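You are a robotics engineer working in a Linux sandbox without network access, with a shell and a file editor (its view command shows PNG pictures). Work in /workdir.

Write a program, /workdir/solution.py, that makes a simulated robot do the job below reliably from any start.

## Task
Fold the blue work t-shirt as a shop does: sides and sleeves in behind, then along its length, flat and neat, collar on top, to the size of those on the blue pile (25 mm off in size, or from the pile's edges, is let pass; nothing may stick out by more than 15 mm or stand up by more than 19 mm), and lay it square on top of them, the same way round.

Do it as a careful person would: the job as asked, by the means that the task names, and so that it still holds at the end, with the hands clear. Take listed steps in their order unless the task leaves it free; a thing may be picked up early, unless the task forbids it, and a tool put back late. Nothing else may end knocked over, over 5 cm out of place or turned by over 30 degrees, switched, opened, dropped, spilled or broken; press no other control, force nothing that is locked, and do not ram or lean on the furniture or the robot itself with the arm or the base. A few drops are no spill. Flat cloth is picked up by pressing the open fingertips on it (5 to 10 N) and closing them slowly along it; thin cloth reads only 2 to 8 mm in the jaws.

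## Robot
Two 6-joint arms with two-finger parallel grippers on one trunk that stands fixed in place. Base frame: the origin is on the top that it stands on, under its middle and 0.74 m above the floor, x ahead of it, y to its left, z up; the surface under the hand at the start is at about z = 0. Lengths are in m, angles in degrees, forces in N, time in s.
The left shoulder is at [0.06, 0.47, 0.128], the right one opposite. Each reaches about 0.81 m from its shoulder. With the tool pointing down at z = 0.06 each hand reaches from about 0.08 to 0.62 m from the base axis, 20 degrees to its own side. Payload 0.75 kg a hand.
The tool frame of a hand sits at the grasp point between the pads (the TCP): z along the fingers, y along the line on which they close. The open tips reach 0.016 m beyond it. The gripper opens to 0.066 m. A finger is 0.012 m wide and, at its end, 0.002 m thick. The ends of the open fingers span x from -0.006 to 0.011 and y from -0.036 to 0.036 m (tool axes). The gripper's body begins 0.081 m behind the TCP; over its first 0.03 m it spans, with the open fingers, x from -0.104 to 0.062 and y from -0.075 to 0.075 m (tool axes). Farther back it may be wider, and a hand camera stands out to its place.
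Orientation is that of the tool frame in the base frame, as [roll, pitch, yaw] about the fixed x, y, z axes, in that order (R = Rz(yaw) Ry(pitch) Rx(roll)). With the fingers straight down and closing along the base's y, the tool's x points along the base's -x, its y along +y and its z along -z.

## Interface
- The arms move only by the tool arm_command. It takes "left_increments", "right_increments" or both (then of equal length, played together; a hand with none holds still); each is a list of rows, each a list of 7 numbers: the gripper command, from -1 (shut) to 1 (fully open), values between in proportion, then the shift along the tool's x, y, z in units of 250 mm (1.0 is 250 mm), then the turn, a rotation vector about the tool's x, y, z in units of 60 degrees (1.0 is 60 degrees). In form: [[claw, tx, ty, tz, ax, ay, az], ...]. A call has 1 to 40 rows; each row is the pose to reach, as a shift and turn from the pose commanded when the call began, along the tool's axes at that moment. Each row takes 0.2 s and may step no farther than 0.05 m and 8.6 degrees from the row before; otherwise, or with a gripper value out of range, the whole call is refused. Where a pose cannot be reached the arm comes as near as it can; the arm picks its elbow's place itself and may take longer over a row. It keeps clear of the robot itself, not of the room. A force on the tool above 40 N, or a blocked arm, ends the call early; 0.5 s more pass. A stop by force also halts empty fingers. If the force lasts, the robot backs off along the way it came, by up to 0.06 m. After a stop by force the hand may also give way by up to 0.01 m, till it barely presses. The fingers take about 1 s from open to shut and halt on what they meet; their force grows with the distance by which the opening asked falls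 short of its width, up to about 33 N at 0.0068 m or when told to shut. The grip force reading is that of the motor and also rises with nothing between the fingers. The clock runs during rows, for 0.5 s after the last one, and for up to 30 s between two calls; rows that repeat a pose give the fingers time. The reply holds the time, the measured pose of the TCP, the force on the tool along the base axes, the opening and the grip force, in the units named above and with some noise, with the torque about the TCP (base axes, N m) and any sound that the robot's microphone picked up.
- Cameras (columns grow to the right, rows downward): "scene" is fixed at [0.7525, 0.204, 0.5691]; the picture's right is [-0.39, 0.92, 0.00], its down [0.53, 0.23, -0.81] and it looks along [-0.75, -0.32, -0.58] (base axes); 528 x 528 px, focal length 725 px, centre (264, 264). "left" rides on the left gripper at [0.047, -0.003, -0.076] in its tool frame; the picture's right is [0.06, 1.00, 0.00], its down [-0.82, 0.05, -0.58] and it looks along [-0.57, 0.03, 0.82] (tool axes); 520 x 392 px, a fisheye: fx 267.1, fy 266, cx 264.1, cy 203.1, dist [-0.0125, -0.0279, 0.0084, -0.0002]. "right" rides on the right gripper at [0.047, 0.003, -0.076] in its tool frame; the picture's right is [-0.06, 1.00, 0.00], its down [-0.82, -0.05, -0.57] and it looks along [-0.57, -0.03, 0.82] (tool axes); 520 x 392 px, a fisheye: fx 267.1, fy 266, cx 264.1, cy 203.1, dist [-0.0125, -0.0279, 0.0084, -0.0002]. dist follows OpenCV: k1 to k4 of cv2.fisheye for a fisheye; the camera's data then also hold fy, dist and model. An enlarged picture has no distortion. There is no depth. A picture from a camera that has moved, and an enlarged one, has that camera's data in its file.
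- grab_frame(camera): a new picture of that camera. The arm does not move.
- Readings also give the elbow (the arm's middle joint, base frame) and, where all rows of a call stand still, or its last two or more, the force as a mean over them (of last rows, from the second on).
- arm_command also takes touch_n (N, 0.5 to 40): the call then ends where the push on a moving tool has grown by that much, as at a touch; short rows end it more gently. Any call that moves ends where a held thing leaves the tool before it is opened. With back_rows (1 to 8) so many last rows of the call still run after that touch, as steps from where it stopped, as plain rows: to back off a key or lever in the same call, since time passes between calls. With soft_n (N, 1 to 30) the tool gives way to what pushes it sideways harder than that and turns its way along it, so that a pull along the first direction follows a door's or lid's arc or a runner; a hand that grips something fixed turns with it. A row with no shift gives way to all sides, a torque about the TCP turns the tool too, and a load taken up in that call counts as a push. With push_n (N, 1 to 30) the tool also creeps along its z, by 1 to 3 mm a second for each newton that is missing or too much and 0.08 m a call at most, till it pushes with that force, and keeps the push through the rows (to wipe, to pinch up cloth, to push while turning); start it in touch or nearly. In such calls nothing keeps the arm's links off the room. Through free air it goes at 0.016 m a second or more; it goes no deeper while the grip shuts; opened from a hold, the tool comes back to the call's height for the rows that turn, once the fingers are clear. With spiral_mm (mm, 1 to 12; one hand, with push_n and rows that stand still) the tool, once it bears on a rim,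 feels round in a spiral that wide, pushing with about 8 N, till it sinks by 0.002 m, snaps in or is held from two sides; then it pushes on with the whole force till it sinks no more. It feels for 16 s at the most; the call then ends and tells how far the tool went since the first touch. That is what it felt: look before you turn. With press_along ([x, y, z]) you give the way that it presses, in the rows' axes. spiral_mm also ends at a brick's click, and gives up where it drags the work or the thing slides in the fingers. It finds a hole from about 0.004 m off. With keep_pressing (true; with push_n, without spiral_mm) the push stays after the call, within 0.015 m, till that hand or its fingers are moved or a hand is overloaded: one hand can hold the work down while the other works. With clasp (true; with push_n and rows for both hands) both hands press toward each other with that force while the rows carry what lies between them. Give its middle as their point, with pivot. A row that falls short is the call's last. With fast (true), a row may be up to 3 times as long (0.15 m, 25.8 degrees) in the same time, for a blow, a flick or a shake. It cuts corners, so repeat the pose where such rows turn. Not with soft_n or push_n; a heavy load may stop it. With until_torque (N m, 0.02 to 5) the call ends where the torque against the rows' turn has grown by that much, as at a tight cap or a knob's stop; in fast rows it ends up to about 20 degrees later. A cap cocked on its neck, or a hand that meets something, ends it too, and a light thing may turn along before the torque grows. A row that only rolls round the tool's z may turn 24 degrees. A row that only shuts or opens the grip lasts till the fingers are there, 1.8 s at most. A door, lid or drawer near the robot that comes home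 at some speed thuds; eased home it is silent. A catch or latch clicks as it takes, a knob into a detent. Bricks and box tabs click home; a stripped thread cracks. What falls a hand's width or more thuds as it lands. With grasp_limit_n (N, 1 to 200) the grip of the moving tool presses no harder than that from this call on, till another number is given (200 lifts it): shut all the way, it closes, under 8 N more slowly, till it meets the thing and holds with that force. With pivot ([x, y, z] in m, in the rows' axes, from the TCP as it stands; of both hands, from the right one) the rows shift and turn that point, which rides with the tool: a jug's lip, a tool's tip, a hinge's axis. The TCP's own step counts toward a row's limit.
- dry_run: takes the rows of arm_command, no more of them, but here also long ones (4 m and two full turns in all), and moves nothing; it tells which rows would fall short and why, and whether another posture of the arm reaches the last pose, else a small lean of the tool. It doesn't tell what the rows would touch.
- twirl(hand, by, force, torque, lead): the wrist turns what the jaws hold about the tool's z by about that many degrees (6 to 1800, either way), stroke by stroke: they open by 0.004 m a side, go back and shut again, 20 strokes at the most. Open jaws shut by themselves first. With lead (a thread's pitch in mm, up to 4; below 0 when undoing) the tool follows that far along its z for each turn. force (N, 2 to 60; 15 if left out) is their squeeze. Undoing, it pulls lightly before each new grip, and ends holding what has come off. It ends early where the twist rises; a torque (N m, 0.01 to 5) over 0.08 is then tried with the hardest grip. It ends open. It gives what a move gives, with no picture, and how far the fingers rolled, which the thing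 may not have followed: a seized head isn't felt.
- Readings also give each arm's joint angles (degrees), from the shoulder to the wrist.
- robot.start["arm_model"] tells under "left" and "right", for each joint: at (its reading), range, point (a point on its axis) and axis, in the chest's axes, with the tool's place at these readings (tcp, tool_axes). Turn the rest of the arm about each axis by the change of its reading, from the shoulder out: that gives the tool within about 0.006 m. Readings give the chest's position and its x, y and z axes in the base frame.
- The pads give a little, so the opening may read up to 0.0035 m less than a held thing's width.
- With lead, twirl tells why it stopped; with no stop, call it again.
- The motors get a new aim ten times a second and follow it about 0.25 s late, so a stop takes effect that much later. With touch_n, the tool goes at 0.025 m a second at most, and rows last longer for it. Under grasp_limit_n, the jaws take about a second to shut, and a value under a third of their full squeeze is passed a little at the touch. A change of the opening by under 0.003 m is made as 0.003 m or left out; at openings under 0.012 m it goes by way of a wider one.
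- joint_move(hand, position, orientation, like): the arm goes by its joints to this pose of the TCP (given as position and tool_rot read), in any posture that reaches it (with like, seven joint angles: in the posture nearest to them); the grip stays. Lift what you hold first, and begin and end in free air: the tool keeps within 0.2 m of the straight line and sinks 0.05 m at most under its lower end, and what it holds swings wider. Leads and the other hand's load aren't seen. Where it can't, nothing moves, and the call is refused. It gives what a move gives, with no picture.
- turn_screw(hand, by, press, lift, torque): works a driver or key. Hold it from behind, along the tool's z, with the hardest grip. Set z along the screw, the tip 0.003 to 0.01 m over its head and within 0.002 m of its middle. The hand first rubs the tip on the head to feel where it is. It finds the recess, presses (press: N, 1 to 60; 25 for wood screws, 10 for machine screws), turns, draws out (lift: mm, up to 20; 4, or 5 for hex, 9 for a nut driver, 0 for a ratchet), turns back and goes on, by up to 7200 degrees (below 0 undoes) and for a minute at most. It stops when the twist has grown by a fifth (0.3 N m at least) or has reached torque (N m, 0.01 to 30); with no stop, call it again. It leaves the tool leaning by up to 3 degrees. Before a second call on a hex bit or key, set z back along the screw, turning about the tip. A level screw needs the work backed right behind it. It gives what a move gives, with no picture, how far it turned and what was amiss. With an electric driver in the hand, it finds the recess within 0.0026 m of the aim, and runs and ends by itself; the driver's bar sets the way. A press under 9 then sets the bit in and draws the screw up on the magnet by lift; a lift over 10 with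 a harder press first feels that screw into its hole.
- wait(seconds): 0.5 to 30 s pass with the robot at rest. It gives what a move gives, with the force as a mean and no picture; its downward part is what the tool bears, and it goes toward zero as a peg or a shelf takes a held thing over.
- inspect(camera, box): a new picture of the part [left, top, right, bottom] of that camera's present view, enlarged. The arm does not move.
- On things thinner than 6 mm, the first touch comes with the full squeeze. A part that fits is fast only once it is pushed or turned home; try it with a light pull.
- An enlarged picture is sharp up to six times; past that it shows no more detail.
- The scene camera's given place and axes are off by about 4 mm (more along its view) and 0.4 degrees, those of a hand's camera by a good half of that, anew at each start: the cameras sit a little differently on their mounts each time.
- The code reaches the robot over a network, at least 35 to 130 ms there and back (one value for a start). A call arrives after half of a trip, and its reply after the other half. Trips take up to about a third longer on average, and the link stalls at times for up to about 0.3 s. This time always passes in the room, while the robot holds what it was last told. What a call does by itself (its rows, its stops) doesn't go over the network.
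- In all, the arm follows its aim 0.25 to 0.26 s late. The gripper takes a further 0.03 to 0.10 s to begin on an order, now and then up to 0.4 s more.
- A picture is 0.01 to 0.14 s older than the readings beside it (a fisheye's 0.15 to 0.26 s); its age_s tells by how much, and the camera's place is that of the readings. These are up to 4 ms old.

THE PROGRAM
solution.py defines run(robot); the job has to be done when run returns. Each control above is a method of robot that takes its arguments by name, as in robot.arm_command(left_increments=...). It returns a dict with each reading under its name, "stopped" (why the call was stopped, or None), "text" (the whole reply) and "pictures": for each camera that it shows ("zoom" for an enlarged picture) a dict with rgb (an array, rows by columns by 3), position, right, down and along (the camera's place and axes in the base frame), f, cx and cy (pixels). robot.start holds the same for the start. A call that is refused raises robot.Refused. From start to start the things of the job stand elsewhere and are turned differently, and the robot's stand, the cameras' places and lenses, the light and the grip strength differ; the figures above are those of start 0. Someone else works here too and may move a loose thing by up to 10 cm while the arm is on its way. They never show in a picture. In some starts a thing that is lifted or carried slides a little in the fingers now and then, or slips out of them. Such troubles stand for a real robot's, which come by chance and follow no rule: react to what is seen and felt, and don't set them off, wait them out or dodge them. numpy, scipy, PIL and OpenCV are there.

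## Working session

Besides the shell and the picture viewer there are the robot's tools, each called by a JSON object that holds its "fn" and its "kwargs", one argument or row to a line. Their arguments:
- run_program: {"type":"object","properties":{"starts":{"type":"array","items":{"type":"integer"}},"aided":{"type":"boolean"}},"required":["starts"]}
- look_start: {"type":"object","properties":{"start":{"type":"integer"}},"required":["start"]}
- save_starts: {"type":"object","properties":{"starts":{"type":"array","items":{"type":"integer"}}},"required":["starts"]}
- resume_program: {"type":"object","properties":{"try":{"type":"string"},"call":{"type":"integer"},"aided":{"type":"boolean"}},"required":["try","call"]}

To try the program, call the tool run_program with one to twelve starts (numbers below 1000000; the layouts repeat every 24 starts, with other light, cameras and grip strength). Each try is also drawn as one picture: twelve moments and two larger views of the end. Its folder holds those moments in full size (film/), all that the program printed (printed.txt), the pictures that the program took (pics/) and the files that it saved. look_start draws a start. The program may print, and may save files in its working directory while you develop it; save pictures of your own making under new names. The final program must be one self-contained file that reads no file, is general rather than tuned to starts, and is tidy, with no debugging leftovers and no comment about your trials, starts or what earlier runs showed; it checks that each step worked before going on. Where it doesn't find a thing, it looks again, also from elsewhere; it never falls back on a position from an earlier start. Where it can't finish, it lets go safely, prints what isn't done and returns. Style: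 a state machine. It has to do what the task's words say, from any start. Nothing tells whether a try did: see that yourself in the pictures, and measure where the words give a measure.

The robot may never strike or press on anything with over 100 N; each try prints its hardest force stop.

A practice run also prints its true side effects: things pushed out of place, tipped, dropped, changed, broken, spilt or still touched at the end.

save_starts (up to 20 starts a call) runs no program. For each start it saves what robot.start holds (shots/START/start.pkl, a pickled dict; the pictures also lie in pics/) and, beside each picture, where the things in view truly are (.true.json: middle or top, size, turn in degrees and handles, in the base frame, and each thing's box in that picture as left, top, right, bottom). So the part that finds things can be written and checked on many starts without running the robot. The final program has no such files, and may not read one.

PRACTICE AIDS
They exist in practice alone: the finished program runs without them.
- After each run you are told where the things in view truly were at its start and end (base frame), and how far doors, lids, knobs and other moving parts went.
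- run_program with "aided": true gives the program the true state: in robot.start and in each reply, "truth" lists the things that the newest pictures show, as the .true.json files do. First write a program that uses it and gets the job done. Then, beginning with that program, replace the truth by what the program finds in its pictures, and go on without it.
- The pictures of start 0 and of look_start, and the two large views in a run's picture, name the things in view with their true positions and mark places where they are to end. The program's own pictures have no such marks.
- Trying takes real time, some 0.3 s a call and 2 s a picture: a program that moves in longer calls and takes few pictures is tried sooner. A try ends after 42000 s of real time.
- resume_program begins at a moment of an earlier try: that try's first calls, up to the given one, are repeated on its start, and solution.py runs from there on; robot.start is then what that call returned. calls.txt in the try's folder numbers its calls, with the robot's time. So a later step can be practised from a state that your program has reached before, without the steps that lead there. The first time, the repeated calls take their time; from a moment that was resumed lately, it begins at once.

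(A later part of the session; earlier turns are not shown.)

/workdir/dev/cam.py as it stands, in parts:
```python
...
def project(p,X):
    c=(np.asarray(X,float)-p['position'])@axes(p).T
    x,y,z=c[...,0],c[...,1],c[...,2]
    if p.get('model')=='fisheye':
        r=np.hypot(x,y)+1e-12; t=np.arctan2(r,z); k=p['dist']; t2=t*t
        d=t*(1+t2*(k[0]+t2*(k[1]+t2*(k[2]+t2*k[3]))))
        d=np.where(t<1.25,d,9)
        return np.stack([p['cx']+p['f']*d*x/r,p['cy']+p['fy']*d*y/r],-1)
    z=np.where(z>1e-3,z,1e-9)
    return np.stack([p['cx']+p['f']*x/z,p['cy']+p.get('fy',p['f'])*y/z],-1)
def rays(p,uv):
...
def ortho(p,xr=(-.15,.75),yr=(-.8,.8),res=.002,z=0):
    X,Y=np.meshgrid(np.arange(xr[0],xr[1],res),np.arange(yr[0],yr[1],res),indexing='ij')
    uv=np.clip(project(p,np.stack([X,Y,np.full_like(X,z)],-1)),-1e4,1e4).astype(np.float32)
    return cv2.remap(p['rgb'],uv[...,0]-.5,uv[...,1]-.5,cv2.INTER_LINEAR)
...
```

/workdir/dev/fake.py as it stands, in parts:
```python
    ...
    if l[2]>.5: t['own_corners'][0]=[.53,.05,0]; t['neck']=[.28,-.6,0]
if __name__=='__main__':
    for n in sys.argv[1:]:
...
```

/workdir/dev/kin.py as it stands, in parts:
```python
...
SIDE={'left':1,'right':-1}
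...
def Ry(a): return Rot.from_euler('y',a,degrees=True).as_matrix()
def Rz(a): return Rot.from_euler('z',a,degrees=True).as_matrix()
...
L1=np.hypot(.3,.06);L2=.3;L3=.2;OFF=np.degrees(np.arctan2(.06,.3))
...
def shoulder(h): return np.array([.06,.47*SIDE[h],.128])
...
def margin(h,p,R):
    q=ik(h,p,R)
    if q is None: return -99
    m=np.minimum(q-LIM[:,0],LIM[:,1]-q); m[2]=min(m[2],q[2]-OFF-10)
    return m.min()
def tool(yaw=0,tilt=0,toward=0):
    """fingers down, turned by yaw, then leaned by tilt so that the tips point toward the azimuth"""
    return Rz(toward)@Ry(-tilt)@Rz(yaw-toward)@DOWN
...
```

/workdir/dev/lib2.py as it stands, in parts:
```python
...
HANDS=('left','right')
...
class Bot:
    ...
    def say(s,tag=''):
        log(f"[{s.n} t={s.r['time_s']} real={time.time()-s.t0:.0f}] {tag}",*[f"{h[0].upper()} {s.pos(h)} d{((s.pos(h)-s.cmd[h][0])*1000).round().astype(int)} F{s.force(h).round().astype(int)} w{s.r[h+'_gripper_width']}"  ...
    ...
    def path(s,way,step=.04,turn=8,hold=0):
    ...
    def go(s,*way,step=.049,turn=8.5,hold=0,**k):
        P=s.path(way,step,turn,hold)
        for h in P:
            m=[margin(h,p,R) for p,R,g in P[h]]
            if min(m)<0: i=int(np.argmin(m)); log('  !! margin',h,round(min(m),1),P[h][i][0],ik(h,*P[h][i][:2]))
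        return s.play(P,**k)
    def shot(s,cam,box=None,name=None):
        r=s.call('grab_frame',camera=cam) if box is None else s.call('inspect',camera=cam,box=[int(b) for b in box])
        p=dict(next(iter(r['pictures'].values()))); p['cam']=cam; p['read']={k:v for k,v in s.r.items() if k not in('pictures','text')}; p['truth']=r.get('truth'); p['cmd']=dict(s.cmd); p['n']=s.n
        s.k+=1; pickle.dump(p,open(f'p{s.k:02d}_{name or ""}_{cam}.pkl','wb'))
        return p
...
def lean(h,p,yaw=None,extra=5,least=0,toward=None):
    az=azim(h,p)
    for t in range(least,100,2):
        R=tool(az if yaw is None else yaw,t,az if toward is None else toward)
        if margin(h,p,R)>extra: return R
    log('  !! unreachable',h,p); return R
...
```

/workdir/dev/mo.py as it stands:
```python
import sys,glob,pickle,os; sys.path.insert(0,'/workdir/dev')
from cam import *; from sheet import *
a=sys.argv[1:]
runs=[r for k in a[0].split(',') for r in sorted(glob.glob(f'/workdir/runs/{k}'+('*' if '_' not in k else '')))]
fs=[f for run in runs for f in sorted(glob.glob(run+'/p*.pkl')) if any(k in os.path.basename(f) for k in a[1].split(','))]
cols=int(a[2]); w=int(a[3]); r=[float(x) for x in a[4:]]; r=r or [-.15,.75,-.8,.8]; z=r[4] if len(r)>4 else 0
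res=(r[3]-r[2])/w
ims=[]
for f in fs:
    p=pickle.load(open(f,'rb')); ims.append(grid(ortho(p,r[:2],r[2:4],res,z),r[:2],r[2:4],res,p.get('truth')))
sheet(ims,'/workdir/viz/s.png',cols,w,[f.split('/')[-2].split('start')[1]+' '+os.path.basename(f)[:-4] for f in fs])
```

View /workdir/viz/s.png

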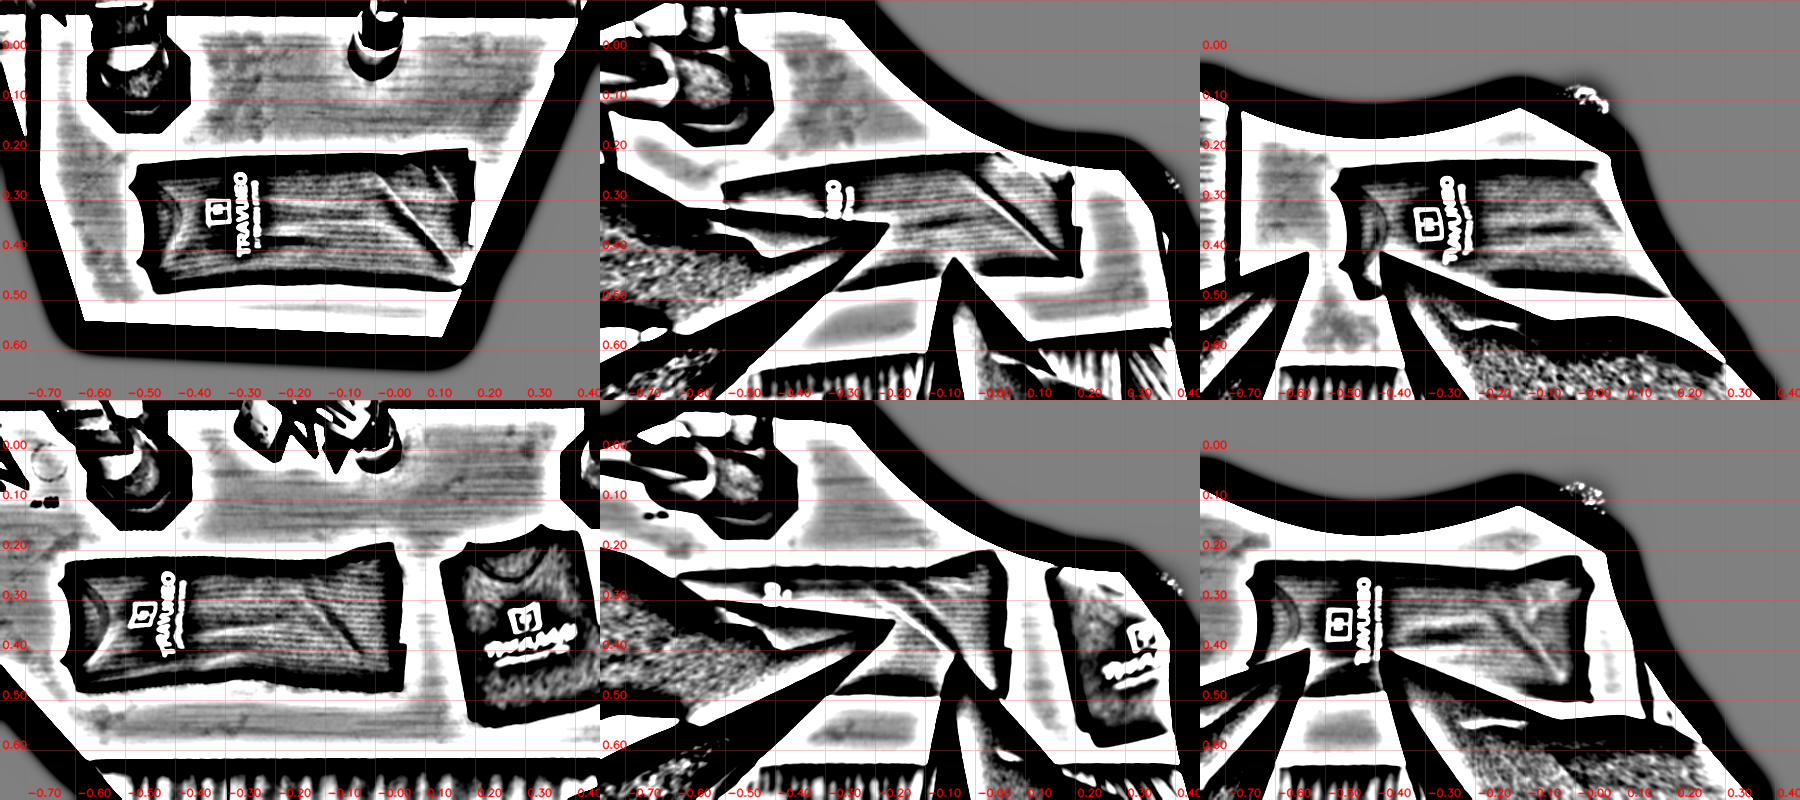

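```bash
cd /workdir && cp solution.py dev/exp015.py
cat > solution.py <<'E'
import sys; sys.path.insert(0,'/workdir/dev')
from lib2 import *
def poses(h,rng):
    s=SIDE[h]; out=[]
    for y in (.2,.35,.55,.45,.15):
        for x,z in ((.25,.36),(.38,.26),(.45,.17),(.3,.2),(.22,.45),(.36,.42))[::1 if len(out)%12==0 else -1]:
            p=np.array([x,y*s,z])+rng.uniform(-.02,.02,3)
            yaw=-s*rng.uniform(-40,110) if z<.4 else -s*rng.uniform(80,170)
            R=lean(h,p,yaw,least=int(rng.choice([0,0,0,15,30])),extra=10)
            if z<.3 and rng.random()<.3:
                R2=tool(yaw,20,rng.uniform(0,360))
                if margin(h,p,R2)>10: R=R2
            out.append((p,R))
    return out
def run(robot):
    b=Bot(robot); rng=np.random.default_rng(3)
    b.shot('scene')
    for l,r in zip(poses('left',rng),poses('right',rng)):
        b.go({'left':l,'right':r},hold=1); b.say()
        for h in HANDS: b.shot(h)
    b.go({'left':([.1,.7,.3],lean('left',[.1,.7,.3])),'right':([.1,-.7,.3],lean('right',[.1,-.7,.3]))})
    b.shot('scene')
    for i in (0,132,264):
        for j in (0,132,264): b.shot('scene',[i,j,i+264,j+264],name='zoom')
    print(b.r['time_s'])
E
python dev/fake.py 218 2>&1 | tail -30
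```

```text
  !! unreachable right [ 0.208 -0.553  0.459]
[2 t=2.4 real=0]  L [0.233 0.189 0.372] d[0 0 0] F[0 1 0] w0.0659 R [ 0.251 -0.185  0.342] d[0 0 0] F[0 0 0] w0.0659
--
  !! margin right -22.2 [ 0.208 -0.553  0.459] [ 150.597  -64.919  131.095  180.     148.176 -175.832]
[50 t=45.0 real=0]  L [0.228 0.532 0.457] d[0 0 0] F[0 1 0] w0.0659 R [ 0.208 -0.553  0.459] d[0 0 0] F[0 0 0] w0.0659
  !! margin right -16.6 [ 0.222 -0.552  0.454] [ 124.798  -64.292  126.079 -134.832  142.559 -136.322]
[53 t=48.0 real=0]  L [0.367 0.557 0.421] d[0 0 0] F[0 1 0] w0.0659 R [ 0.366 -0.543  0.414] d[0 0 0] F[0 0 0] w0.0659
== 218
  jump right [ 81. -62. 131. -99. 119. -99.] [ 108.  -64.  131. -120.  135. -118.] [ 0.22 -0.55  0.44]
  jump right [ 108.  -64.  131. -120.  135. -118.] [ 151.  -65.  131.  180.  148. -176.] [ 0.21 -0.55  0.46]
  jump right [ 151.  -65.  131.  180.  148. -176.] [ 125.  -64.  126. -135.  143. -136.] [ 0.22 -0.55  0.45]
  jump right [ 125.  -64.  126. -135.  143. -136.] [  75.  -62.  121.  -91.  106. -115.] [ 0.24 -0.55  0.45]
  jump right [  75.  -62.  121.  -91.  106. -115.] [  33.  -58.  115.  -61.   77. -124.] [ 0.25 -0.55  0.45]
  jump right [   8.  -27.   91.   16.  110. -173.] [  1. -29.  94.  16. 113. 172.] [ 0.24 -0.42  0.35]
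84.8
```

```bash
cd /workdir && sed -i 's/(.22,.45),(.36,.42)/(.33,.45),(.38,.42)/; s/rng.uniform(80,170)/rng.uniform(70,140)/' solution.py && python dev/fake.py 218 2>&1 | tail
```

```text
== 218
79.2
```

{"fn": "run_program", "kwargs": {
  "starts": [218,171,179,74],
  "aided": true
}}

```text
start 218: the program ran to its end; ended at 88 s after 102 calls; force stops 1, the hardest at 40 N; side effects: none; picture: runs/016_start218/film.png
truly, at the start (base frame, m): blue work t-shirt middle [0.35, -0.206, 0.021], its own corners (two of the hem, then the upper outer ends) [[0.51, 0.032, 0.012], [0.488, -0.131, 0.002], [0.335, -0.394, 0.008], [0.347, -0.131, 0.035]], the middle of its top edge [0.371, -0.405, 0.002], 23% lying open; folded blue work t-shirt middle [0.347, 0.246, 0.029], turned 102.0 degrees; folded blue work t-shirt middle [0.334, 0.234, 0.009], turned 100.0 degrees
truly, at the end (base frame, m): blue work t-shirt middle [0.35, -0.206, 0.021], its own corners (two of the hem, then the upper outer ends) [[0.51, 0.032, 0.012], [0.488, -0.131, 0.002], [0.335, -0.394, 0.008], [0.347, -0.131, 0.035]], the middle of its top edge [0.371, -0.405, 0.002], 23% lying open
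87.0

start 171: the program ran to its end; ended at 81 s after 102 calls; force stops 1, the hardest at 48 N; side effects: none; picture: runs/016_start171/film.png
truly, at the start (base frame, m): blue work t-shirt middle [0.333, -0.264, 0.021], its own corners (two of the hem, then the upper outer ends) [[0.562, -0.092, 0.012], [0.488, -0.238, 0.002], [0.258, -0.437, 0.008], [0.354, -0.193, 0.035]], the middle of its top edge [0.288, -0.46, 0.002], 23% lying open; folded blue work t-shirt middle [0.358, 0.295, 0.029], turned 103.0 degrees; folded blue work t-shirt middle [0.346, 0.283, 0.009], turned 100.0 degrees
truly, at the end (base frame, m): blue work t-shirt middle [0.333, -0.264, 0.021], its own corners (two of the hem, then the upper outer ends) [[0.562, -0.092, 0.012], [0.488, -0.238, 0.002], [0.258, -0.437, 0.008], [0.354, -0.193, 0.035]], the middle of its top edge [0.288, -0.46, 0.002], 23% lying open; folded blue work t-shirt middle [0.358, 0.295, 0.029], turned 103.0 degrees
80.4

start 179: the program ran to its end; ended at 82 s after 102 calls; force stops 1, the hardest at 48 N; side effects: none; picture: runs/016_start179/film.png
truly, at the start (base frame, m): blue work t-shirt middle [0.317, -0.177, 0.021], its own corners (two of the hem, then the upper outer ends) [[0.507, 0.038, 0.012], [0.463, -0.121, 0.002], [0.277, -0.361, 0.008], [0.323, -0.103, 0.035]], the middle of its top edge [0.311, -0.378, 0.002], 23% lying open; folded blue work t-shirt middle [0.368, 0.313, 0.029], turned 71.0 degrees; folded blue work t-shirt middle [0.354, 0.304, 0.009], turned 69.0 degrees
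truly, at the end (base frame, m): blue work t-shirt middle [0.317, -0.177, 0.021], its own corners (two of the hem, then the upper outer ends) [[0.507, 0.038, 0.012], [0.463, -0.121, 0.002], [0.277, -0.361, 0.008], [0.323, -0.103, 0.035]], the middle of its top edge [0.311, -0.378, 0.002], 23% lying open; folded blue work t-shirt middle [0.368, 0.313, 0.029], turned 71.0 degrees; folded blue work t-shirt middle [0.354, 0.304, 0.009], turned 69.0 degrees
81.3

start 74: the program ran to its end; ended at 85 s after 102 calls; force stops 1, the hardest at 51 N; side effects: none; picture: runs/016_start74/film.png
truly, at the start (base frame, m): blue work t-shirt middle [0.35, -0.206, 0.021], its own corners (two of the hem, then the upper outer ends) [[0.51, 0.032, 0.012], [0.488, -0.131, 0.002], [0.335, -0.394, 0.008], [0.347, -0.131, 0.035]], the middle of its top edge [0.371, -0.405, 0.002], 23% lying open; folded blue work t-shirt middle [0.347, 0.246, 0.029], turned 102.0 degrees; folded blue work t-shirt middle [0.334, 0.234, 0.009], turned 100.0 degrees
truly, at the end (base frame, m): blue work t-shirt middle [0.35, -0.206, 0.021], its own corners (two of the hem, then the upper outer ends) [[0.51, 0.032, 0.012], [0.488, -0.131, 0.002], [0.335, -0.394, 0.008], [0.347, -0.131, 0.035]], the middle of its top edge [0.371, -0.405, 0.002], 23% lying open
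84.2
```

```bash
cd /workdir; grep -B1 -A1 stopped runs/016_start218/log.txt | cut -c1-200; python dev/sheet.py 016_start218 10 190 left,right
```

```text
[71 t=67.4 real=83]  L [0.261 0.464 0.351] d[-2  1  1] F[2 1 6] w0.0659 R [ 0.238 -0.45   0.374] d[ 0  0 -3] F[ 1  0 -6] w0.0659
  stopped: stopped in row 6 (left hand): the arm was blocked; the commanded pose is now the measured one
[74 t=69.4 real=86]  L [0.258 0.385 0.352] d[0 0 0] F[ 3 -3  4] w0.0659 R [ 0.235 -0.374  0.37 ] d[0 0 0] F[4 1 5] w0.0659
--
[89 t=82.8 real=103]  L [0.384 0.165 0.441] d[-3 -1  1] F[ -7   6 -11] w0.0659 R [ 0.394 -0.163  0.398] d[-1 -2 -4] F[-3 -3 -2] w0.0659
  stopped: stopped in row 17 (left hand): the force on the tool passed its limit at 40 N (the readings are from after the stop); the commanded pose is now the measured one
/workdir/runs/016_start218 60
```

View /workdir/viz/s.png

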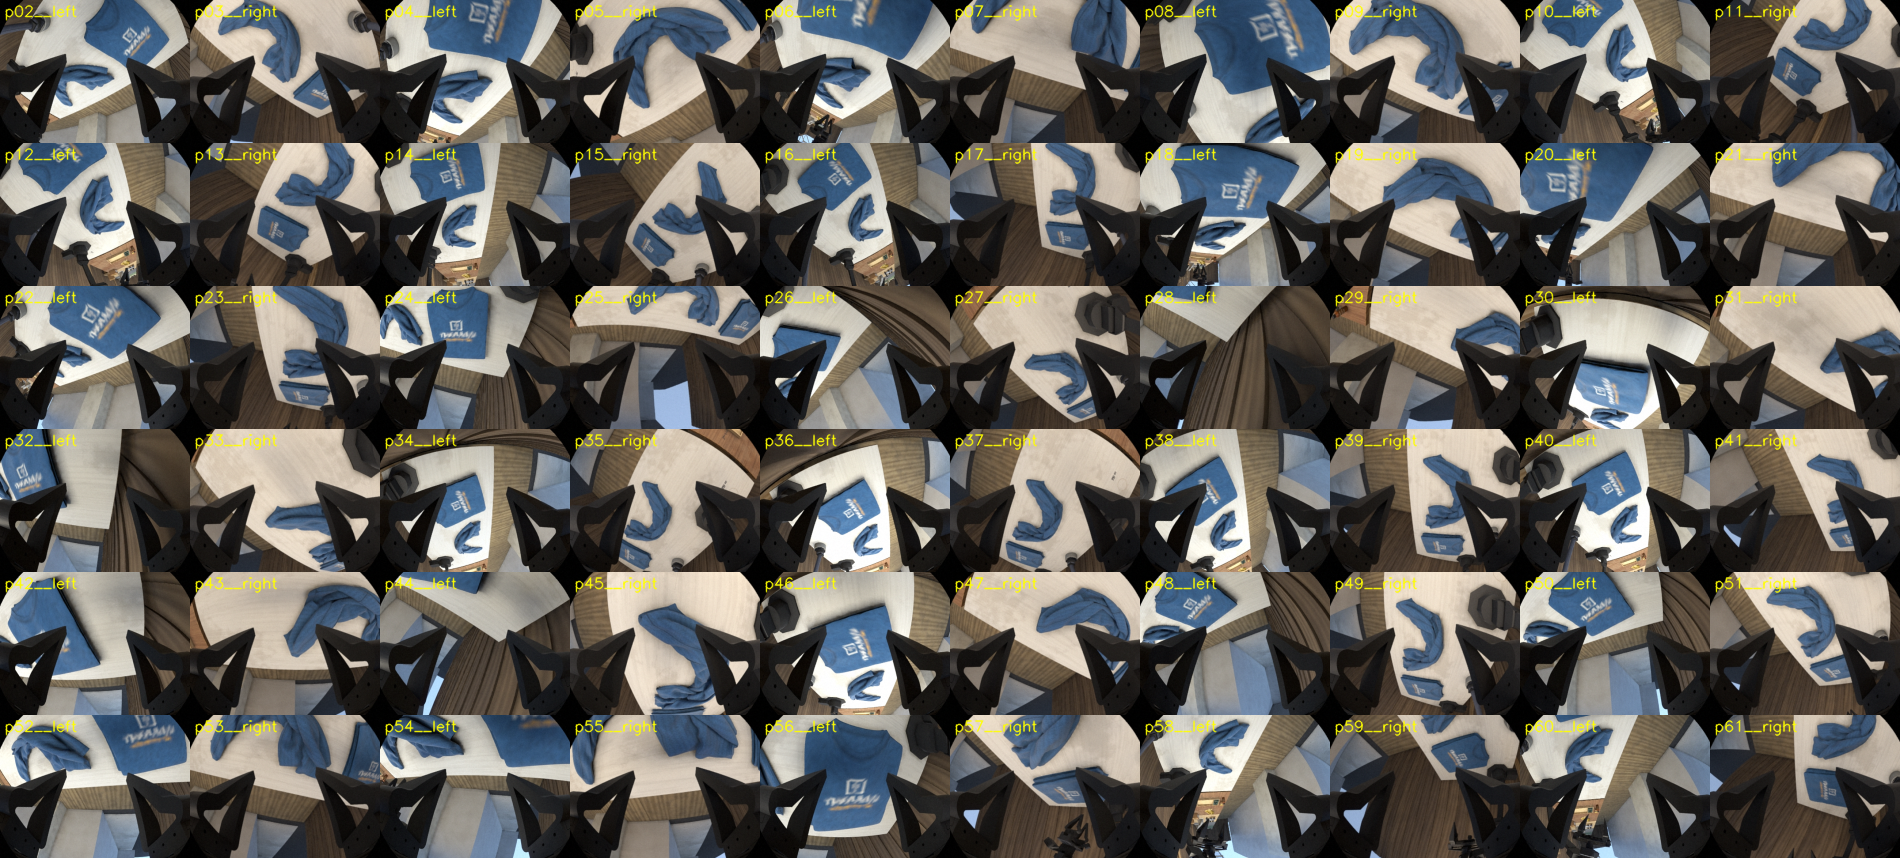

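```bash
cd /workdir
cat > dev/ba.py <<'E'
import sys,glob,pickle,os; sys.path.insert(0,'/workdir/dev')
from cam import *; from sheet import *
from scipy.spatial.transform import Rotation as Rot
import scipy.sparse as sp, scipy.sparse.linalg as spl
np.set_printoptions(precision=3,suppress=True,linewidth=200)
XR,YR,RES=(-.15,.7),(-.85,.7),.0015
def valid(p):
    m=np.ones(p['rgb'].shape[:2],np.uint8)
    if p['cam']=='scene': return m
    v,u=np.mgrid[:392,:520]
    m[np.hypot(u-p['cx'],v-p['cy'])>268]=0
    return m*(1-FING[p['cam']])
def posed(p,x):
    q=dict(p); R=Rot.from_rotvec(x[:3]).as_matrix()
    for k in('right','down','along'): q[k]=R@p[k]
    q['position']=p['position']+x[3:]; return q
def rect(p,z=0):
    g=cv2.cvtColor(p['rgb'],cv2.COLOR_RGB2GRAY).astype(np.float32)
    o=ortho(dict(p,rgb=np.log(g+12)),XR,YR,RES,z); m=ortho(dict(p,rgb=valid(p).astype(np.float32)),XR,YR,RES,z)>.99
    return o,m
def w2(ij,z): return np.stack([XR[0]+ij[...,1]*RES,YR[0]+ij[...,0]*RES,np.full(ij.shape[:-1],z)],-1)
def feats(p):
    o,m=rect(p,.015); mf=m.astype(np.float32)
    lo=cv2.GaussianBlur(o*mf,(0,0),20)/(cv2.GaussianBlur(mf,(0,0),20)+1e-3)
    im=(128+127*np.tanh((o-lo)*mf*3)).astype(np.uint8)
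    s=cv2.SIFT_create(3000,contrastThreshold=.008)
    k=s.detect(im,cv2.erode(m.astype(np.uint8),np.ones((15,15))))
    seen={}
    for a in k: a.angle=0; seen[a.pt]=a
    k,d=s.compute(im,[a for a in seen.values() if a.size>3.0])
    X=w2(np.array([a.pt for a in k]).reshape(-1,2),.015)
    return X,project(p,X),d
def solve(P,x,obs,prior,iters=8,sig=.002):
    """obs: list of tracks [(cam,uv)]"""
    ci=np.array([c for t in obs for c,_ in t]); ti=np.array([i for i,t in enumerate(obs) for _ in t]); uv=np.array([u for t in obs for _,u in t])
    r0=np.zeros((len(ci),3))
    for c in range(len(P)):
        if (ci==c).any(): r0[ci==c]=rays(P[c],uv[ci==c])
    r0/=np.linalg.norm(r0,axis=1)[:,None]; C0=np.array([p['position'] for p in P])
    r=Rot.from_rotvec(x[ci,:3]).apply(r0); c=C0[ci]+x[ci,3:]
    h=c+r*((.015-c[:,2])/r[:,2])[:,None]; X=np.stack([np.bincount(ti,h[:,k])/np.bincount(ti) for k in range(3)],1)
    n=len(P); m=len(obs)
    for it in range(iters):
        r=Rot.from_rotvec(x[ci,:3]).apply(r0); d=X[ti]-C0[ci]-x[ci,3:]; L=np.linalg.norm(d,axis=1); u=d/L[:,None]
        e=u-r; en=np.linalg.norm(e,axis=1); s=max(sig,.03*.5**it); w=1/np.sqrt(1+(en/s)**2)/sig
        A=(np.eye(3)-u[:,:,None]*u[:,None])/L[:,None,None]
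        K=np.zeros((len(r),3,3)); K[:,0,1],K[:,0,2],K[:,1,2]=-r[:,2],r[:,1],-r[:,0]; K-=K.transpose(0,2,1)
        J=np.concatenate([K,-A,A],2)*w[:,None,None]
        col=np.concatenate([ci[:,None]*6+np.arange(6),6*n+ti[:,None]*3+np.arange(3)],1)
        J=sp.csr_matrix((J.ravel(),(np.repeat(np.arange(3*len(r)),9),np.repeat(col,3,0).ravel())),(3*len(r),6*n+3*m))
        pw=np.concatenate([1/prior.ravel()**2,np.tile([0,0,1/.05**2],m)]); px=np.concatenate([x.ravel(),(X-[0,0,.015]).ravel()])
        dx=spl.spsolve((J.T@J+sp.diags(pw+1e-3)).tocsc(),-(J.T@(e*w[:,None]).ravel()+pw*px))
        x=x.copy(); dd=dx[:6*n].reshape(n,6); x[:,3:]+=dd[:,3:]; x[:,:3]=(Rot.from_rotvec(dd[:,:3])*Rot.from_rotvec(x[:,:3])).as_rotvec(); X=X+dx[6*n:].reshape(m,3)
    return x,X,en,ci,ti
if __name__=='__main__':
    run=glob.glob(f'/workdir/runs/{sys.argv[1]}')[0]
    P=[pickle.load(open(f,'rb')) for f in sorted(glob.glob(run+'/p*.pkl'))]
    FING={}
    for h in('left','right'):
        g=np.percentile([cv2.cvtColor(p['rgb'],cv2.COLOR_RGB2GRAY) for p in P if p['cam']==h],85,axis=0)
        f=(g<60).astype(np.uint8); f[:135]=0; FING[h]=cv2.dilate(f,np.ones((9,9)))
    x=np.zeros((len(P),6)); prior=np.array([[.007]*3+[.004]*3 if p['cam']=='scene' else [.08]*3+[.015]*3 for p in P])
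    for rnd,gate in enumerate((.09,.02,.01)):
        F=[feats(posed(p,xi)) for p,xi in zip(P,x)]; obs=[]; bf=cv2.BFMatcher()
        for i in range(len(P)):
            for j in range(i):
                if len(F[i][0])<5 or len(F[j][0])<5: continue
                D=np.sqrt(np.maximum(0,(F[i][2]**2).sum(1)[:,None]+(F[j][2]**2).sum(1)-2*F[i][2]@F[j][2].T))
                D[np.hypot(*(F[i][0][:,None,k]-F[j][0][:,k] for k in(0,1)))>gate+.01]=999
                a=np.arange(len(D)); k=D.argmin(1); d1=D[a,k]; mut=D.argmin(0)[k]==a; D[a,k]=999
                ok=(d1<.8*D.min(1))&(d1<230)&mut; a,k=a[ok],k[ok]
                if len(a)<10: continue
                if rnd==0:
                    H,inl=cv2.findHomography(F[i][0][a,:2],F[j][0][k,:2],cv2.RANSAC,.006)
                    if H is None or inl.sum()<12: continue
                    a,k=a[inl[:,0]>0],k[inl[:,0]>0]
                s=np.random.permutation(len(a))[:40]
                obs+=[[(i,F[i][1][u]),(j,F[j][1][v])] for u,v in zip(a[s],k[s])]
        x,X,en,ci,ti=solve(P,x,obs,prior,10)
        print(rnd,len(obs),'median err',np.median(en),'inl',(en<.003).mean(),flush=True)
    cnt=np.bincount(ci[en<.003],minlength=len(P))
    pickle.dump((x,cnt,X),open(run+'/ba.pk','wb'))
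    print('z of points',np.histogram(X[:,2],np.arange(-.02,.06,.004))[0])
    for p,xi,c in zip(P,x,cnt):
        if p['cam']!='right': continue
        print(p['cam'],c,np.degrees(xi[:3]).round(1),(xi[3:]*1000).round(),np.round(p['read'].get(p['cam']+'_joint angles',[0]*7))[[0,1,3,4,5,6]])
E
time python dev/ba.py 016_start218
```

```text
bash:  3904 Killed                     python dev/ba.py 016_start218

real	3m5.807s
user	5m28.811s
sys	0m6.061s
```

```bash
cd /workdir && free -m | head -2; cat /sys/fs/cgroup/memory.max 2>/dev/null; python - <<'E'
s=open('dev/ba.py').read()
a=s.index("        J=np.concatenate([K,-A,A],2)"); b=s.index("        x=x.copy()")
s=s[:a]+'''        Jc=np.concatenate([K,-A],2)*w[:,None,None]; Jp=A*w[:,None,None]; ew=e*w[:,None]
        Jc=Jc.reshape(m,2,3,6); Jp=Jp.reshape(m,6,3); ew=ew.reshape(m,6); Jf=np.zeros((m,6,12)); Jf[:,:3,:6]=Jc[:,0]; Jf[:,3:,6:]=Jc[:,1]
        V=Jp.transpose(0,2,1)@Jp+np.diag([1e-2,1e-2,1/.05**2]); Vi=np.linalg.inv(V); Wm=Jf.transpose(0,2,1)@Jp
        gp=(Jp.transpose(0,2,1)@ew[...,None])[...,0]; gp[:,2]+=(X[:,2]-.015)/.05**2; gc=(Jf.transpose(0,2,1)@ew[...,None])[...,0]
        S=Jf.transpose(0,2,1)@Jf-Wm@Vi@Wm.transpose(0,2,1); g=gc-(Wm@Vi@gp[...,None])[...,0]
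        col=(ci[:,None]*6+np.arange(6)).reshape(m,12)
        H=np.bincount((col[:,:,None]*6*n+col[:,None]).ravel(),S.ravel(),36*n*n).reshape(6*n,6*n); G=np.bincount(col.ravel(),g.ravel(),6*n)
        pw=1/prior.ravel()**2; dc=-np.linalg.solve(H+np.diag(pw),G+pw*x.ravel())
        dX=-(Vi@(gp+(Wm.transpose(0,2,1)@dc[col][...,None])[...,0])[...,None])[...,0]; dx=np.concatenate([dc,dX.ravel()])
'''+s[b:]
s=s.replace("cv2.SIFT_create(3000","cv2.SIFT_create(1500").replace("[:40]","[:25]")
open('dev/ba.py','w').write(s)
E
time python dev/ba.py 016_start218
```

```text
               total        used        free      shared  buff/cache   available
Mem:            3984         240        3844          13          47        3744
0 17811 median err 0.0004083751747199749 inl 0.9496378642411992
1 26653 median err 0.0005077239515777384 inl 0.8715154016433422
2 26151 median err 0.0005168465417333006 inl 0.8862567397040266
z of points [ 145  215  351  574  959 1490 2056 2300 3352 5411 5571 1796  584  348  243  203  114   88   48]
right 882 [-1.  -5.4  0.6] [ -1.   9. -11.] [ 56.   2.  66.  -1. 113.   8.]
right 741 [-2.6 -5.1  0.1] [  1.   6. -13.] [ 33.  23.  54.  18. 112.  78.]
right 81 [-2.6 -1.2  1.7] [-24.  56.  69.] [33. 26. 64. -0. 91. 12.]
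right 439 [-1.8 -5.6  2.2] [  4.   3. -11.] [49. -0. 95. -0. 86. 14.]
right 989 [-1.7 -4.7 -0.6] [ 0.  8. -3.] [ 44.   5.  41.  -1. 113. -88.]
right 987 [-2.4 -4.3 -0.5] [ 3.  9. -2.] [ 37.  16.  31.  -1. 115. -88.]
right 903 [-3.8 -4.  -0.2] [5. 6. 3.] [  21.  -11.   68.   -1.   94. -110.]
right 830 [-2.8 -4.2 -0.6] [ 4.  6. -2.] [ 25.  -9.  55.  -1. 113. -68.]
right 519 [-3.2 -4.9  2.1] [ 7.  1. -4.] [ 27. -16. 110.  -1.  86.  -5.]
right 416 [-3.7 -5.1  2.3] [ 3. -2. -2.] [17. 13. 83. -0. 84. -2.]
right 587 [-4.6 -4.2  1.2] [6. 2. 2.] [ 12. -13.  98.  10.  78. -80.]
right 801 [-2.8 -5.7  0.7] [ 6.  1. -5.] [ 30. -38. 105.  -1.  84.  12.]
right 497 [-5.5 -1.7  0.2] [2. 1. 2.] [-25. -21.  86.   0. 116. -85.]
right 442 [-5.5 -3.   1.5] [ 3. -2.  2.] [-13. -19. 105.   0.  79. -38.]
right 256 [-5.  -3.3  2.9] [ 5. -3.  5.] [-10.   6.  96.   0.  78. -51.]
right 375 [-5.5 -2.8  2.3] [ 5. -2.  4.] [-14. -17. 116.  -0.  81. -68.]
right 666 [-5.1 -2.4 -0.9] [-1.  4.  5.] [ -18.  -13.   58.   -0.  115. -140.]
right 670 [-5.3 -2.3 -0.4] [3. 5. 6.] [ -13.   -2.   55.   -0.  115. -129.]
right 880 [-4.3 -3.1 -0.3] [7. 5. 3.] [  5.  -3.  56.  -0. 114. -89.]
right 722 [-4.3 -3.3 -0.5] [5. 6. 3.] [  2. -10.  60.  -0. 114. -70.]
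right 428 [-4.2 -5.   2.2] [ 4. -3. -6.] [  9. -19. 116.  -0.  82.   9.]
right 432 [-4.7 -4.   2.8] [5. 1. 6.] [  5.   7.  95.  -0.  79. -87.]
right 506 [-4.8 -4.4  1.3] [ 2.  2. -2.] [  6.  -3.  86.  -0.  98. -29.]
right 703 [-4.5 -3.9 -0.1] [4. 2. 4.] [  7. -35.  93.  -1. 108. -89.]
right 702 [-3.  -4.6  0.1] [ 6.  5. -1.] [ 28. -30.  91.   1. 108. -39.]
right 1140 [-1.9 -5.6  0.8] [  0.   6. -11.] [ 45.  26.  47.  -0. 108.  28.]
right 24 [-3.4 -8.1  0.7] [-10.   4.  -7.] [39. 34. 54. -0. 92. 47.]
right 474 [-1.7 -6.   2.8] [ 2.  3. -4.] [ 53.  -7. 109.  -1.  50. -16.]
right 970 [-0.7 -4.3 -0.6] [ 5.  8. -9.] [ 50.   7.  36.   0. 107. -21.]
right 1022 [-1.9 -4.7 -0.3] [ 2.  8. -4.] [ 43.  16.  36.  -0. 106. -55.]
real	1m24.698s
user	2m11.022s
sys	0m2.399s
```

```bash
cd /workdir && sed -i 's/enumerate((.09,.02,.01))/enumerate((.11,.04,.015))/' dev/ba.py && export OMP_NUM_THREADS=1 OPENBLAS_NUM_THREADS=1 && (python dev/ba.py 016_start171 | head -3 & python dev/ba.py 016_start179 | head -3; wait; python dev/ba.py 016_start74 | head -3)
cat > dev/fit.py <<'E'
import sys,glob,pickle,os; sys.path.insert(0,'/workdir/dev')
from kin import *
from scipy.optimize import least_squares
np.set_printoptions(precision=2,suppress=True,linewidth=200)
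def chain(h,q):
    s=-SIDE[h]; A=Rz(s*q[0]); o=shoulder(h); e=o+A@Ry(q[1]+OFF)@[0,0,L1]; B=A@Ry(q[1]+q[2]); w=e+B@[0,0,L2]; C=B@Rz(s*q[3]); R=C@Ry(q[4])@Rz(s*q[5])
    return np.array([[0,0,s],A[:,1],A[:,1],s*B[:,2],C[:,1],s*R[:,2]]),np.array([o,o,e,w,w,w]),w+R[:,2]*L3,R
def design(h,q,c):
    ax,pt,tcp,R=chain(h,q)
    J=np.concatenate([ax,np.cross(ax,c-pt)],1).T
    ms=[(pt[1]*.4+pt[2]*.6,.8,1),(pt[2]*.5+pt[3]*.5,.6,2),(pt[3]*.5+tcp*.5,.8,4)]
    tau=np.array([sum(m*9.8*ax[j]@np.cross(p-pt[j],[0,0,-1]) for p,m,k in ms if k>=j) for j in range(6)])
    return J,tau,R
def load(run,h):
    P=[pickle.load(open(f,'rb')) for f in sorted(glob.glob(run+'/p*.pkl'))]; x,cnt,X=pickle.load(open(run+'/ba.pk','rb')); out=[]; prev=None
    for p,xi,c in zip(P,x,cnt):
        if p['cam']!=h: continue
        q=np.array(p['read'][h+'_joint angles'])[[0,1,3,4,5,6]]; d=np.zeros(6) if prev is None else np.sign(q-prev); prev=q
        if c>200: out.append((q,d,xi,*design(h,q,p['position'])))
    return out
if __name__=='__main__':
  for run in sorted(glob.glob('/workdir/runs/016*')):
    for h in('left','right'):
        D=load(run,h); w=np.array([1,1,1,3,3,3.])
        for name in('off','off+sag','off+sag+play'):
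            A=[];b=[]
            for q,d,xi,J,tau,R in D:
                M=np.zeros((6,6)); M[:3,:3]=R; M[3:,3:]=R
                cols=[J,M*[.1,.1,.1,.05,.05,.05],np.eye(6)*[.2,.2,.2,.15,.15,.15]]
                if 'sag' in name: cols.append((J*tau)[:,1:5]*.3)
                if 'play' in name: cols.append(J*d)
                A.append(np.hstack(cols)*w[:,None]); b.append(xi*w)
            A=np.vstack(A); b=np.hstack(b); W=np.ones(len(b))
            for it in range(5):
                t=np.linalg.solve((A.T*W)@A+np.eye(A.shape[1])*.01,(A.T*W)@b); r=b-A@t; W=1/(1+(r/.01)**2)
            r=r.reshape(-1,6)/w; m=np.median(abs(r),0)*1.48
            print(run[-3:],h[0],len(D),f'{name:13s}','res',np.degrees(m[:3]),(m[3:]*1000).round(1),'off',np.degrees(t[:6]).round(1),np.degrees(t[18:]).round(1))
E
python dev/fit.py
```

```text
0 22436 median err 0.00037298172356301 inl 0.9594178998038866
1 33073 median err 0.0004416572904070916 inl 0.8761527530009373
2 31495 median err 0.00044254592327530574 inl 0.8918399745991428
0 22026 median err 0.00043770440027446746 inl 0.9514210478525379
1 32610 median err 0.000511097170355119 inl 0.8649340693038945
2 30869 median err 0.0005046290001833899 inl 0.8870873692053517
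0 23828 median err 0.00036669153192539033 inl 0.9612430753735102
1 35957 median err 0.0004273303675747462 inl 0.8924826876546986
2 34226 median err 0.0004288880329800227 inl 0.9128586454742009
171 l 28 off           res [0.08 0.11 0.07] [0.9 2.5 2.1] off [-0.3 -0.5  0.7  1.7 -1.  -1. ] []
171 l 28 off+sag       res [0.11 0.14 0.08] [0.8 2.6 2. ] off [-0.4 -0.1  0.7  1.8 -1.  -1. ] [-0.2 -0.3 -0.9 -0.5]
171 l 28 off+sag+play  res [0.07 0.14 0.13] [0.8 2.7 2.4] off [-0.4 -0.   0.7  1.8 -1.  -0.9] [-0.3 -0.3 -1.7 -0.6 -0.   0.  -0.1 -0.1 -0.  -0. ]
171 r 28 off           res [0.12 0.17 0.07] [1.  2.5 3.2] off [-0.9  0.5 -0.   2.5 -0.1 -2.2] []
171 r 28 off+sag       res [0.13 0.17 0.08] [1.  2.5 3.2] off [-0.9  0.4  0.2  2.5 -0.1 -2.2] [ 0.1 -0.2 -0.3 -0.3]
171 r 28 off+sag+play  res [0.13 0.18 0.08] [1.  2.4 3.3] off [-0.9  0.3  0.3  2.5 -0.1 -2.2] [ 0.1 -0.3 -0.1 -0.2  0.  -0.1 -0.   0.   0.  -0. ]
179 l 28 off           res [0.14 0.33 0.18] [1.4 3.6 2.6] off [-0.7 -0.7  1.   2.3  0.7 -3.2] []
179 l 28 off+sag       res [0.18 0.32 0.18] [1.7 3.4 2.6] off [-0.8 -0.3  1.6  2.4  0.7 -3.2] [-0.3 -0.8  0.2  0.9]
179 l 28 off+sag+play  res [0.15 0.33 0.19] [1.7 3.4 2.3] off [-0.8 -0.3  1.6  2.4  0.7 -3.1] [-0.3 -0.8  0.2  0.9  0.   0.   0.1 -0.   0.  -0. ]
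179 r 30 off           res [0.11 0.12 0.07] [1.5 2.7 5.7] off [ 0.4  0.7 -0.2 -1.6  3.2 -0.3] []
179 r 30 off+sag       res [0.14 0.14 0.08] [1.5 2.8 5.3] off [ 0.4  0.5  0.1 -1.6  3.2 -0.3] [ 0.1 -0.3  0.6  0.4]
179 r 30 off+sag+play  res [0.13 0.13 0.09] [1.6 2.5 5.4] off [ 0.5  0.6 -0.2 -1.6  3.2 -0.3] [ 0.1 -0.1  0.5  0.4  0.1  0.  -0.   0.   0.   0. ]
218 l 27 off           res [0.19 0.35 0.17] [0.8 2.1 1.5] off [-0.8 -0.9  0.9  3.6  0.   0.4] []
218 l 27 off+sag       res [0.2  0.24 0.16] [1.  2.4 1.3] off [-0.9 -0.8  2.8  3.5 -0.1  0.4] [-0.2 -1.9  1.1 -0.1]
218 l 27 off+sag+play  res [0.23 0.28 0.16] [1.  2.4 1.3] off [-0.9 -0.7  2.7  3.6 -0.2  0.5] [-0.2 -1.9  0.6  0.2 -0.1  0.1  0.  -0.1  0.1  0. ]
218 r 28 off           res [0.22 0.31 0.09] [1.9 1.9 4.9] off [ 0.9  0.1  0.2 -3.7 -3.  -0.6] []
218 r 28 off+sag       res [0.2  0.27 0.11] [1.7 2.1 4.4] off [ 1.  -0.2  1.1 -3.8 -3.  -0.6] [ 0.2 -0.9 -0.2  0.7]
218 r 28 off+sag+play  res [0.19 0.23 0.11] [1.5 1.8 4.3] off [ 1.  -0.2  2.  -3.8 -3.1 -0.6] [ 0.2 -1.7 -0.1  0.7  0.  -0.1  0.   0.  -0.1  0. ]
t74 l 28 off           res [0.14 0.11 0.12] [1.1 3.3 2.8] off [-0.9 -0.7  0.4  3.6  0.3 -0. ] []
t74 l 28 off+sag       res [0.15 0.12 0.12] [1.1 3.2 2.8] off [-1.  -0.6  0.6  3.6  0.4  0. ] [-0.1 -0.3 -0.5 -0.3]
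t74 l 28 off+sag+play  res [0.1  0.17 0.11] [1.1 3.1 2.9] off [-1.  -0.5  0.5  3.6  0.3  0.1] [-0.1 -0.2 -1.3 -0.2 -0.   0.   0.  -0.1  0.  -0. ]
t74 r 30 off           res [0.11 0.18 0.1 ] [1.3 2.9 5.3] off [ 0.7  1.1 -1.1 -3.8 -2.7 -0.5] []
t74 r 30 off+sag       res [0.13 0.15 0.11] [1.4 2.8 4.6] off [ 0.9  0.7 -0.5 -3.8 -2.8 -0.5] [ 0.2 -0.4  0.3 -0.2]
t74 r 30 off+sag+play  res [0.13 0.15 0.12] [1.4 2.8 4.2] off [ 0.9  0.7 -0.2 -3.8 -2.8 -0.5] [ 0.2 -0.7  0.2 -0.5  0.   0.   0.1 -0.   0.   0. ]Exception ignored on flushing sys.stdout:
BrokenPipeError: [Errno 32] Broken pipe
Exception ignored on flushing sys.stdout:
BrokenPipeError: [Errno 32] Broken pipe
Exception ignored on flushing sys.stdout:
BrokenPipeError: [Errno 32] Broken pipe
```

```bash
cd /workdir && cat > dev/fit2.py <<'E'
from fit import *
for run in sorted(glob.glob('/workdir/runs/016*')):
  for name in ('scale','scale+sag'):
    A=[];b=[]; w=np.array([1,1,1,3,3,3.])
    for k,h in enumerate(('left','right')):
        for q,d,xi,J,tau,R in load(run,h):
            M=np.zeros((6,6)); M[:3,:3]=R; M[3:,3:]=R; c=fk(h,q)[0]+R@[.047,0,-.076]
            own=np.hstack([J,M*[.1,.1,.1,.05,.05,.05],(J*tau)[:,1:5]*(.3 if 'sag' in name else 0)]); G=np.eye(6); G[3:,:3]=np.cross(np.eye(3),c).T
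            A.append(np.hstack([own*(k==0),own*(k==1),G*.3,np.r_[0,0,0,c][:,None]])*w[:,None]); b.append(xi*w)
    A=np.vstack(A); b=np.hstack(b); W=np.ones(len(b))
    for it in range(5):
        t=np.linalg.solve((A.T*W)@A+np.eye(A.shape[1])*.002,(A.T*W)@b); r=b-A@t; W=1/(1+(r/.01)**2)
    r=r.reshape(-1,6)/w; m=np.median(abs(r),0)*1.48
    print(run[-3:],name,'res',np.degrees(m[:3]),(m[3:]*1000).round(1),'scale %.3f'%t[-1],'gauge',np.degrees(t[-7:-4]*.3),(t[-4:-1]*300).round())
    for k in(0,16): print('      off',np.degrees(t[k:k+6]).round(1),'mount',np.degrees(t[k+6:k+9]*.1),(t[k+9:k+12]*50).round(1),'sag',np.degrees(t[k+12:k+16]*.3))
E
cd dev && python fit2.py
```

```text
171 scale res [0.11 0.12 0.08] [1.  0.8 0.7] scale -0.003 gauge [-1.2  -0.12  0.37] [ -1. -13.   0.]
      off [-0.3  0.2  0.2  1.6 -1.3 -1. ] mount [-0.17 -0.09 -0.01] [-0.2  0.9 -1.4] sag [0. 0. 0. 0.]
      off [-1.2  0.1  0.3  2.5 -0.1 -2.3] mount [ 0.21  0.09 -0.01] [ 0.4 -0.8  4.6] sag [0. 0. 0. 0.]
171 scale+sag res [0.1  0.14 0.07] [1.  0.8 0.7] scale -0.002 gauge [-1.2  -0.12  0.38] [ -2. -13.  -0.]
      off [-0.3  0.3  0.5  1.6 -1.3 -1. ] mount [-0.18 -0.08 -0.01] [-0.3  1.  -1.9] sag [-0.03 -0.1  -0.33 -0.12]
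      off [-1.2  0.1  0.8  2.5 -0.1 -2.3] mount [ 0.23  0.11 -0.01] [ 0.3 -0.8  3.9] sag [-0.02 -0.16 -0.23 -0.02]
179 scale res [0.14 0.25 0.1 ] [1.3 0.9 0.7] scale -0.009 gauge [-1.74 -0.14  0.86] [  8. -19.   0.]
      off [-0.3  0.4  0.2  2.1  0.5 -3.5] mount [-0.01 -0.19  0.02] [ 1.1  0.8 -3.9] sag [0. 0. 0. 0.]
      off [-0.1  0.2  0.2 -1.7  3.2 -0.3] mount [0.06 0.06 0.  ] [ 2.5 -0.7  3.8] sag [0. 0. 0. 0.]
179 scale+sag res [0.13 0.22 0.11] [1.3 0.9 0.7] scale -0.009 gauge [-1.73 -0.12  0.86] [  8. -19.   1.]
      off [-0.2  0.4  1.3  2.1  0.3 -3.4] mount [-0.06 -0.16  0.02] [ 1.   0.8 -3.7] sag [-0.01 -0.32  0.07  0.32]
      off [-0.1  0.1  0.5 -1.7  3.1 -0.3] mount [0.1  0.09 0.  ] [ 2.5 -0.8  4.2] sag [ 0.01 -0.06  0.42  0.6 ]
218 scale res [0.2  0.41 0.13] [1.5 1.  1.1] scale -0.011 gauge [-1.3  -0.67 -0.56] [10. -8. -8.]
      off [-1.8  0.2  0.4  3.4 -0.4  0.3] mount [ 0.35 -0.11 -0.02] [ 3.   1.2 -3.9] sag [0. 0. 0. 0.]
      off [ 1.6  0.1  0.4 -3.9 -3.3 -0.9] mount [-0.23 -0.25 -0.02] [1.  0.3 0.9] sag [0. 0. 0. 0.]
218 scale+sag res [0.18 0.3  0.13] [1.3 1.1 1.3] scale -0.010 gauge [-1.3  -0.65 -0.56] [10. -8. -8.]
      off [-1.7 -0.   2.   3.4 -0.6  0.4] mount [ 0.3  -0.08 -0.02] [ 2.8  1.  -4.2] sag [ 0.02 -0.43  0.42  0.12]
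      off [ 1.7 -0.2  2.  -3.9 -3.6 -0.8] mount [-0.19 -0.2  -0.02] [0.9 0.3 0.8] sag [ 0.03 -0.4   0.02  0.54]
t74 scale res [0.11 0.15 0.07] [1.2 0.8 0.8] scale -0.003 gauge [-1.68 -0.64 -0.63] [ -2. -11.  -5.]
      off [-2.   0.4  0.1  3.5 -0.2 -0. ] mount [ 0.06 -0.18 -0.  ] [ 0.  -0.  -7.3] sag [0. 0. 0. 0.]
      off [ 1.7  0.4  0.  -3.8 -3.3 -0.6] mount [ 0.06 -0.32 -0.  ] [-0.5 -0.8  3.3] sag [0. 0. 0. 0.]
t74 scale+sag res [0.12 0.15 0.07] [1.  0.8 0.8] scale -0.003 gauge [-1.68 -0.64 -0.63] [ -1. -11.  -5.]
      off [-2.   0.3  0.4  3.5 -0.2 -0. ] mount [ 0.06 -0.17  0.  ] [-0.  -0.1 -7.5] sag [ 0.02 -0.09 -0.12 -0.19]
      off [ 1.7  0.2  0.3 -3.8 -3.4 -0.6] mount [ 0.06 -0.31 -0.  ] [-0.5 -0.8  3.3] sag [ 0.02 -0.07 -0.08  0.08]
```

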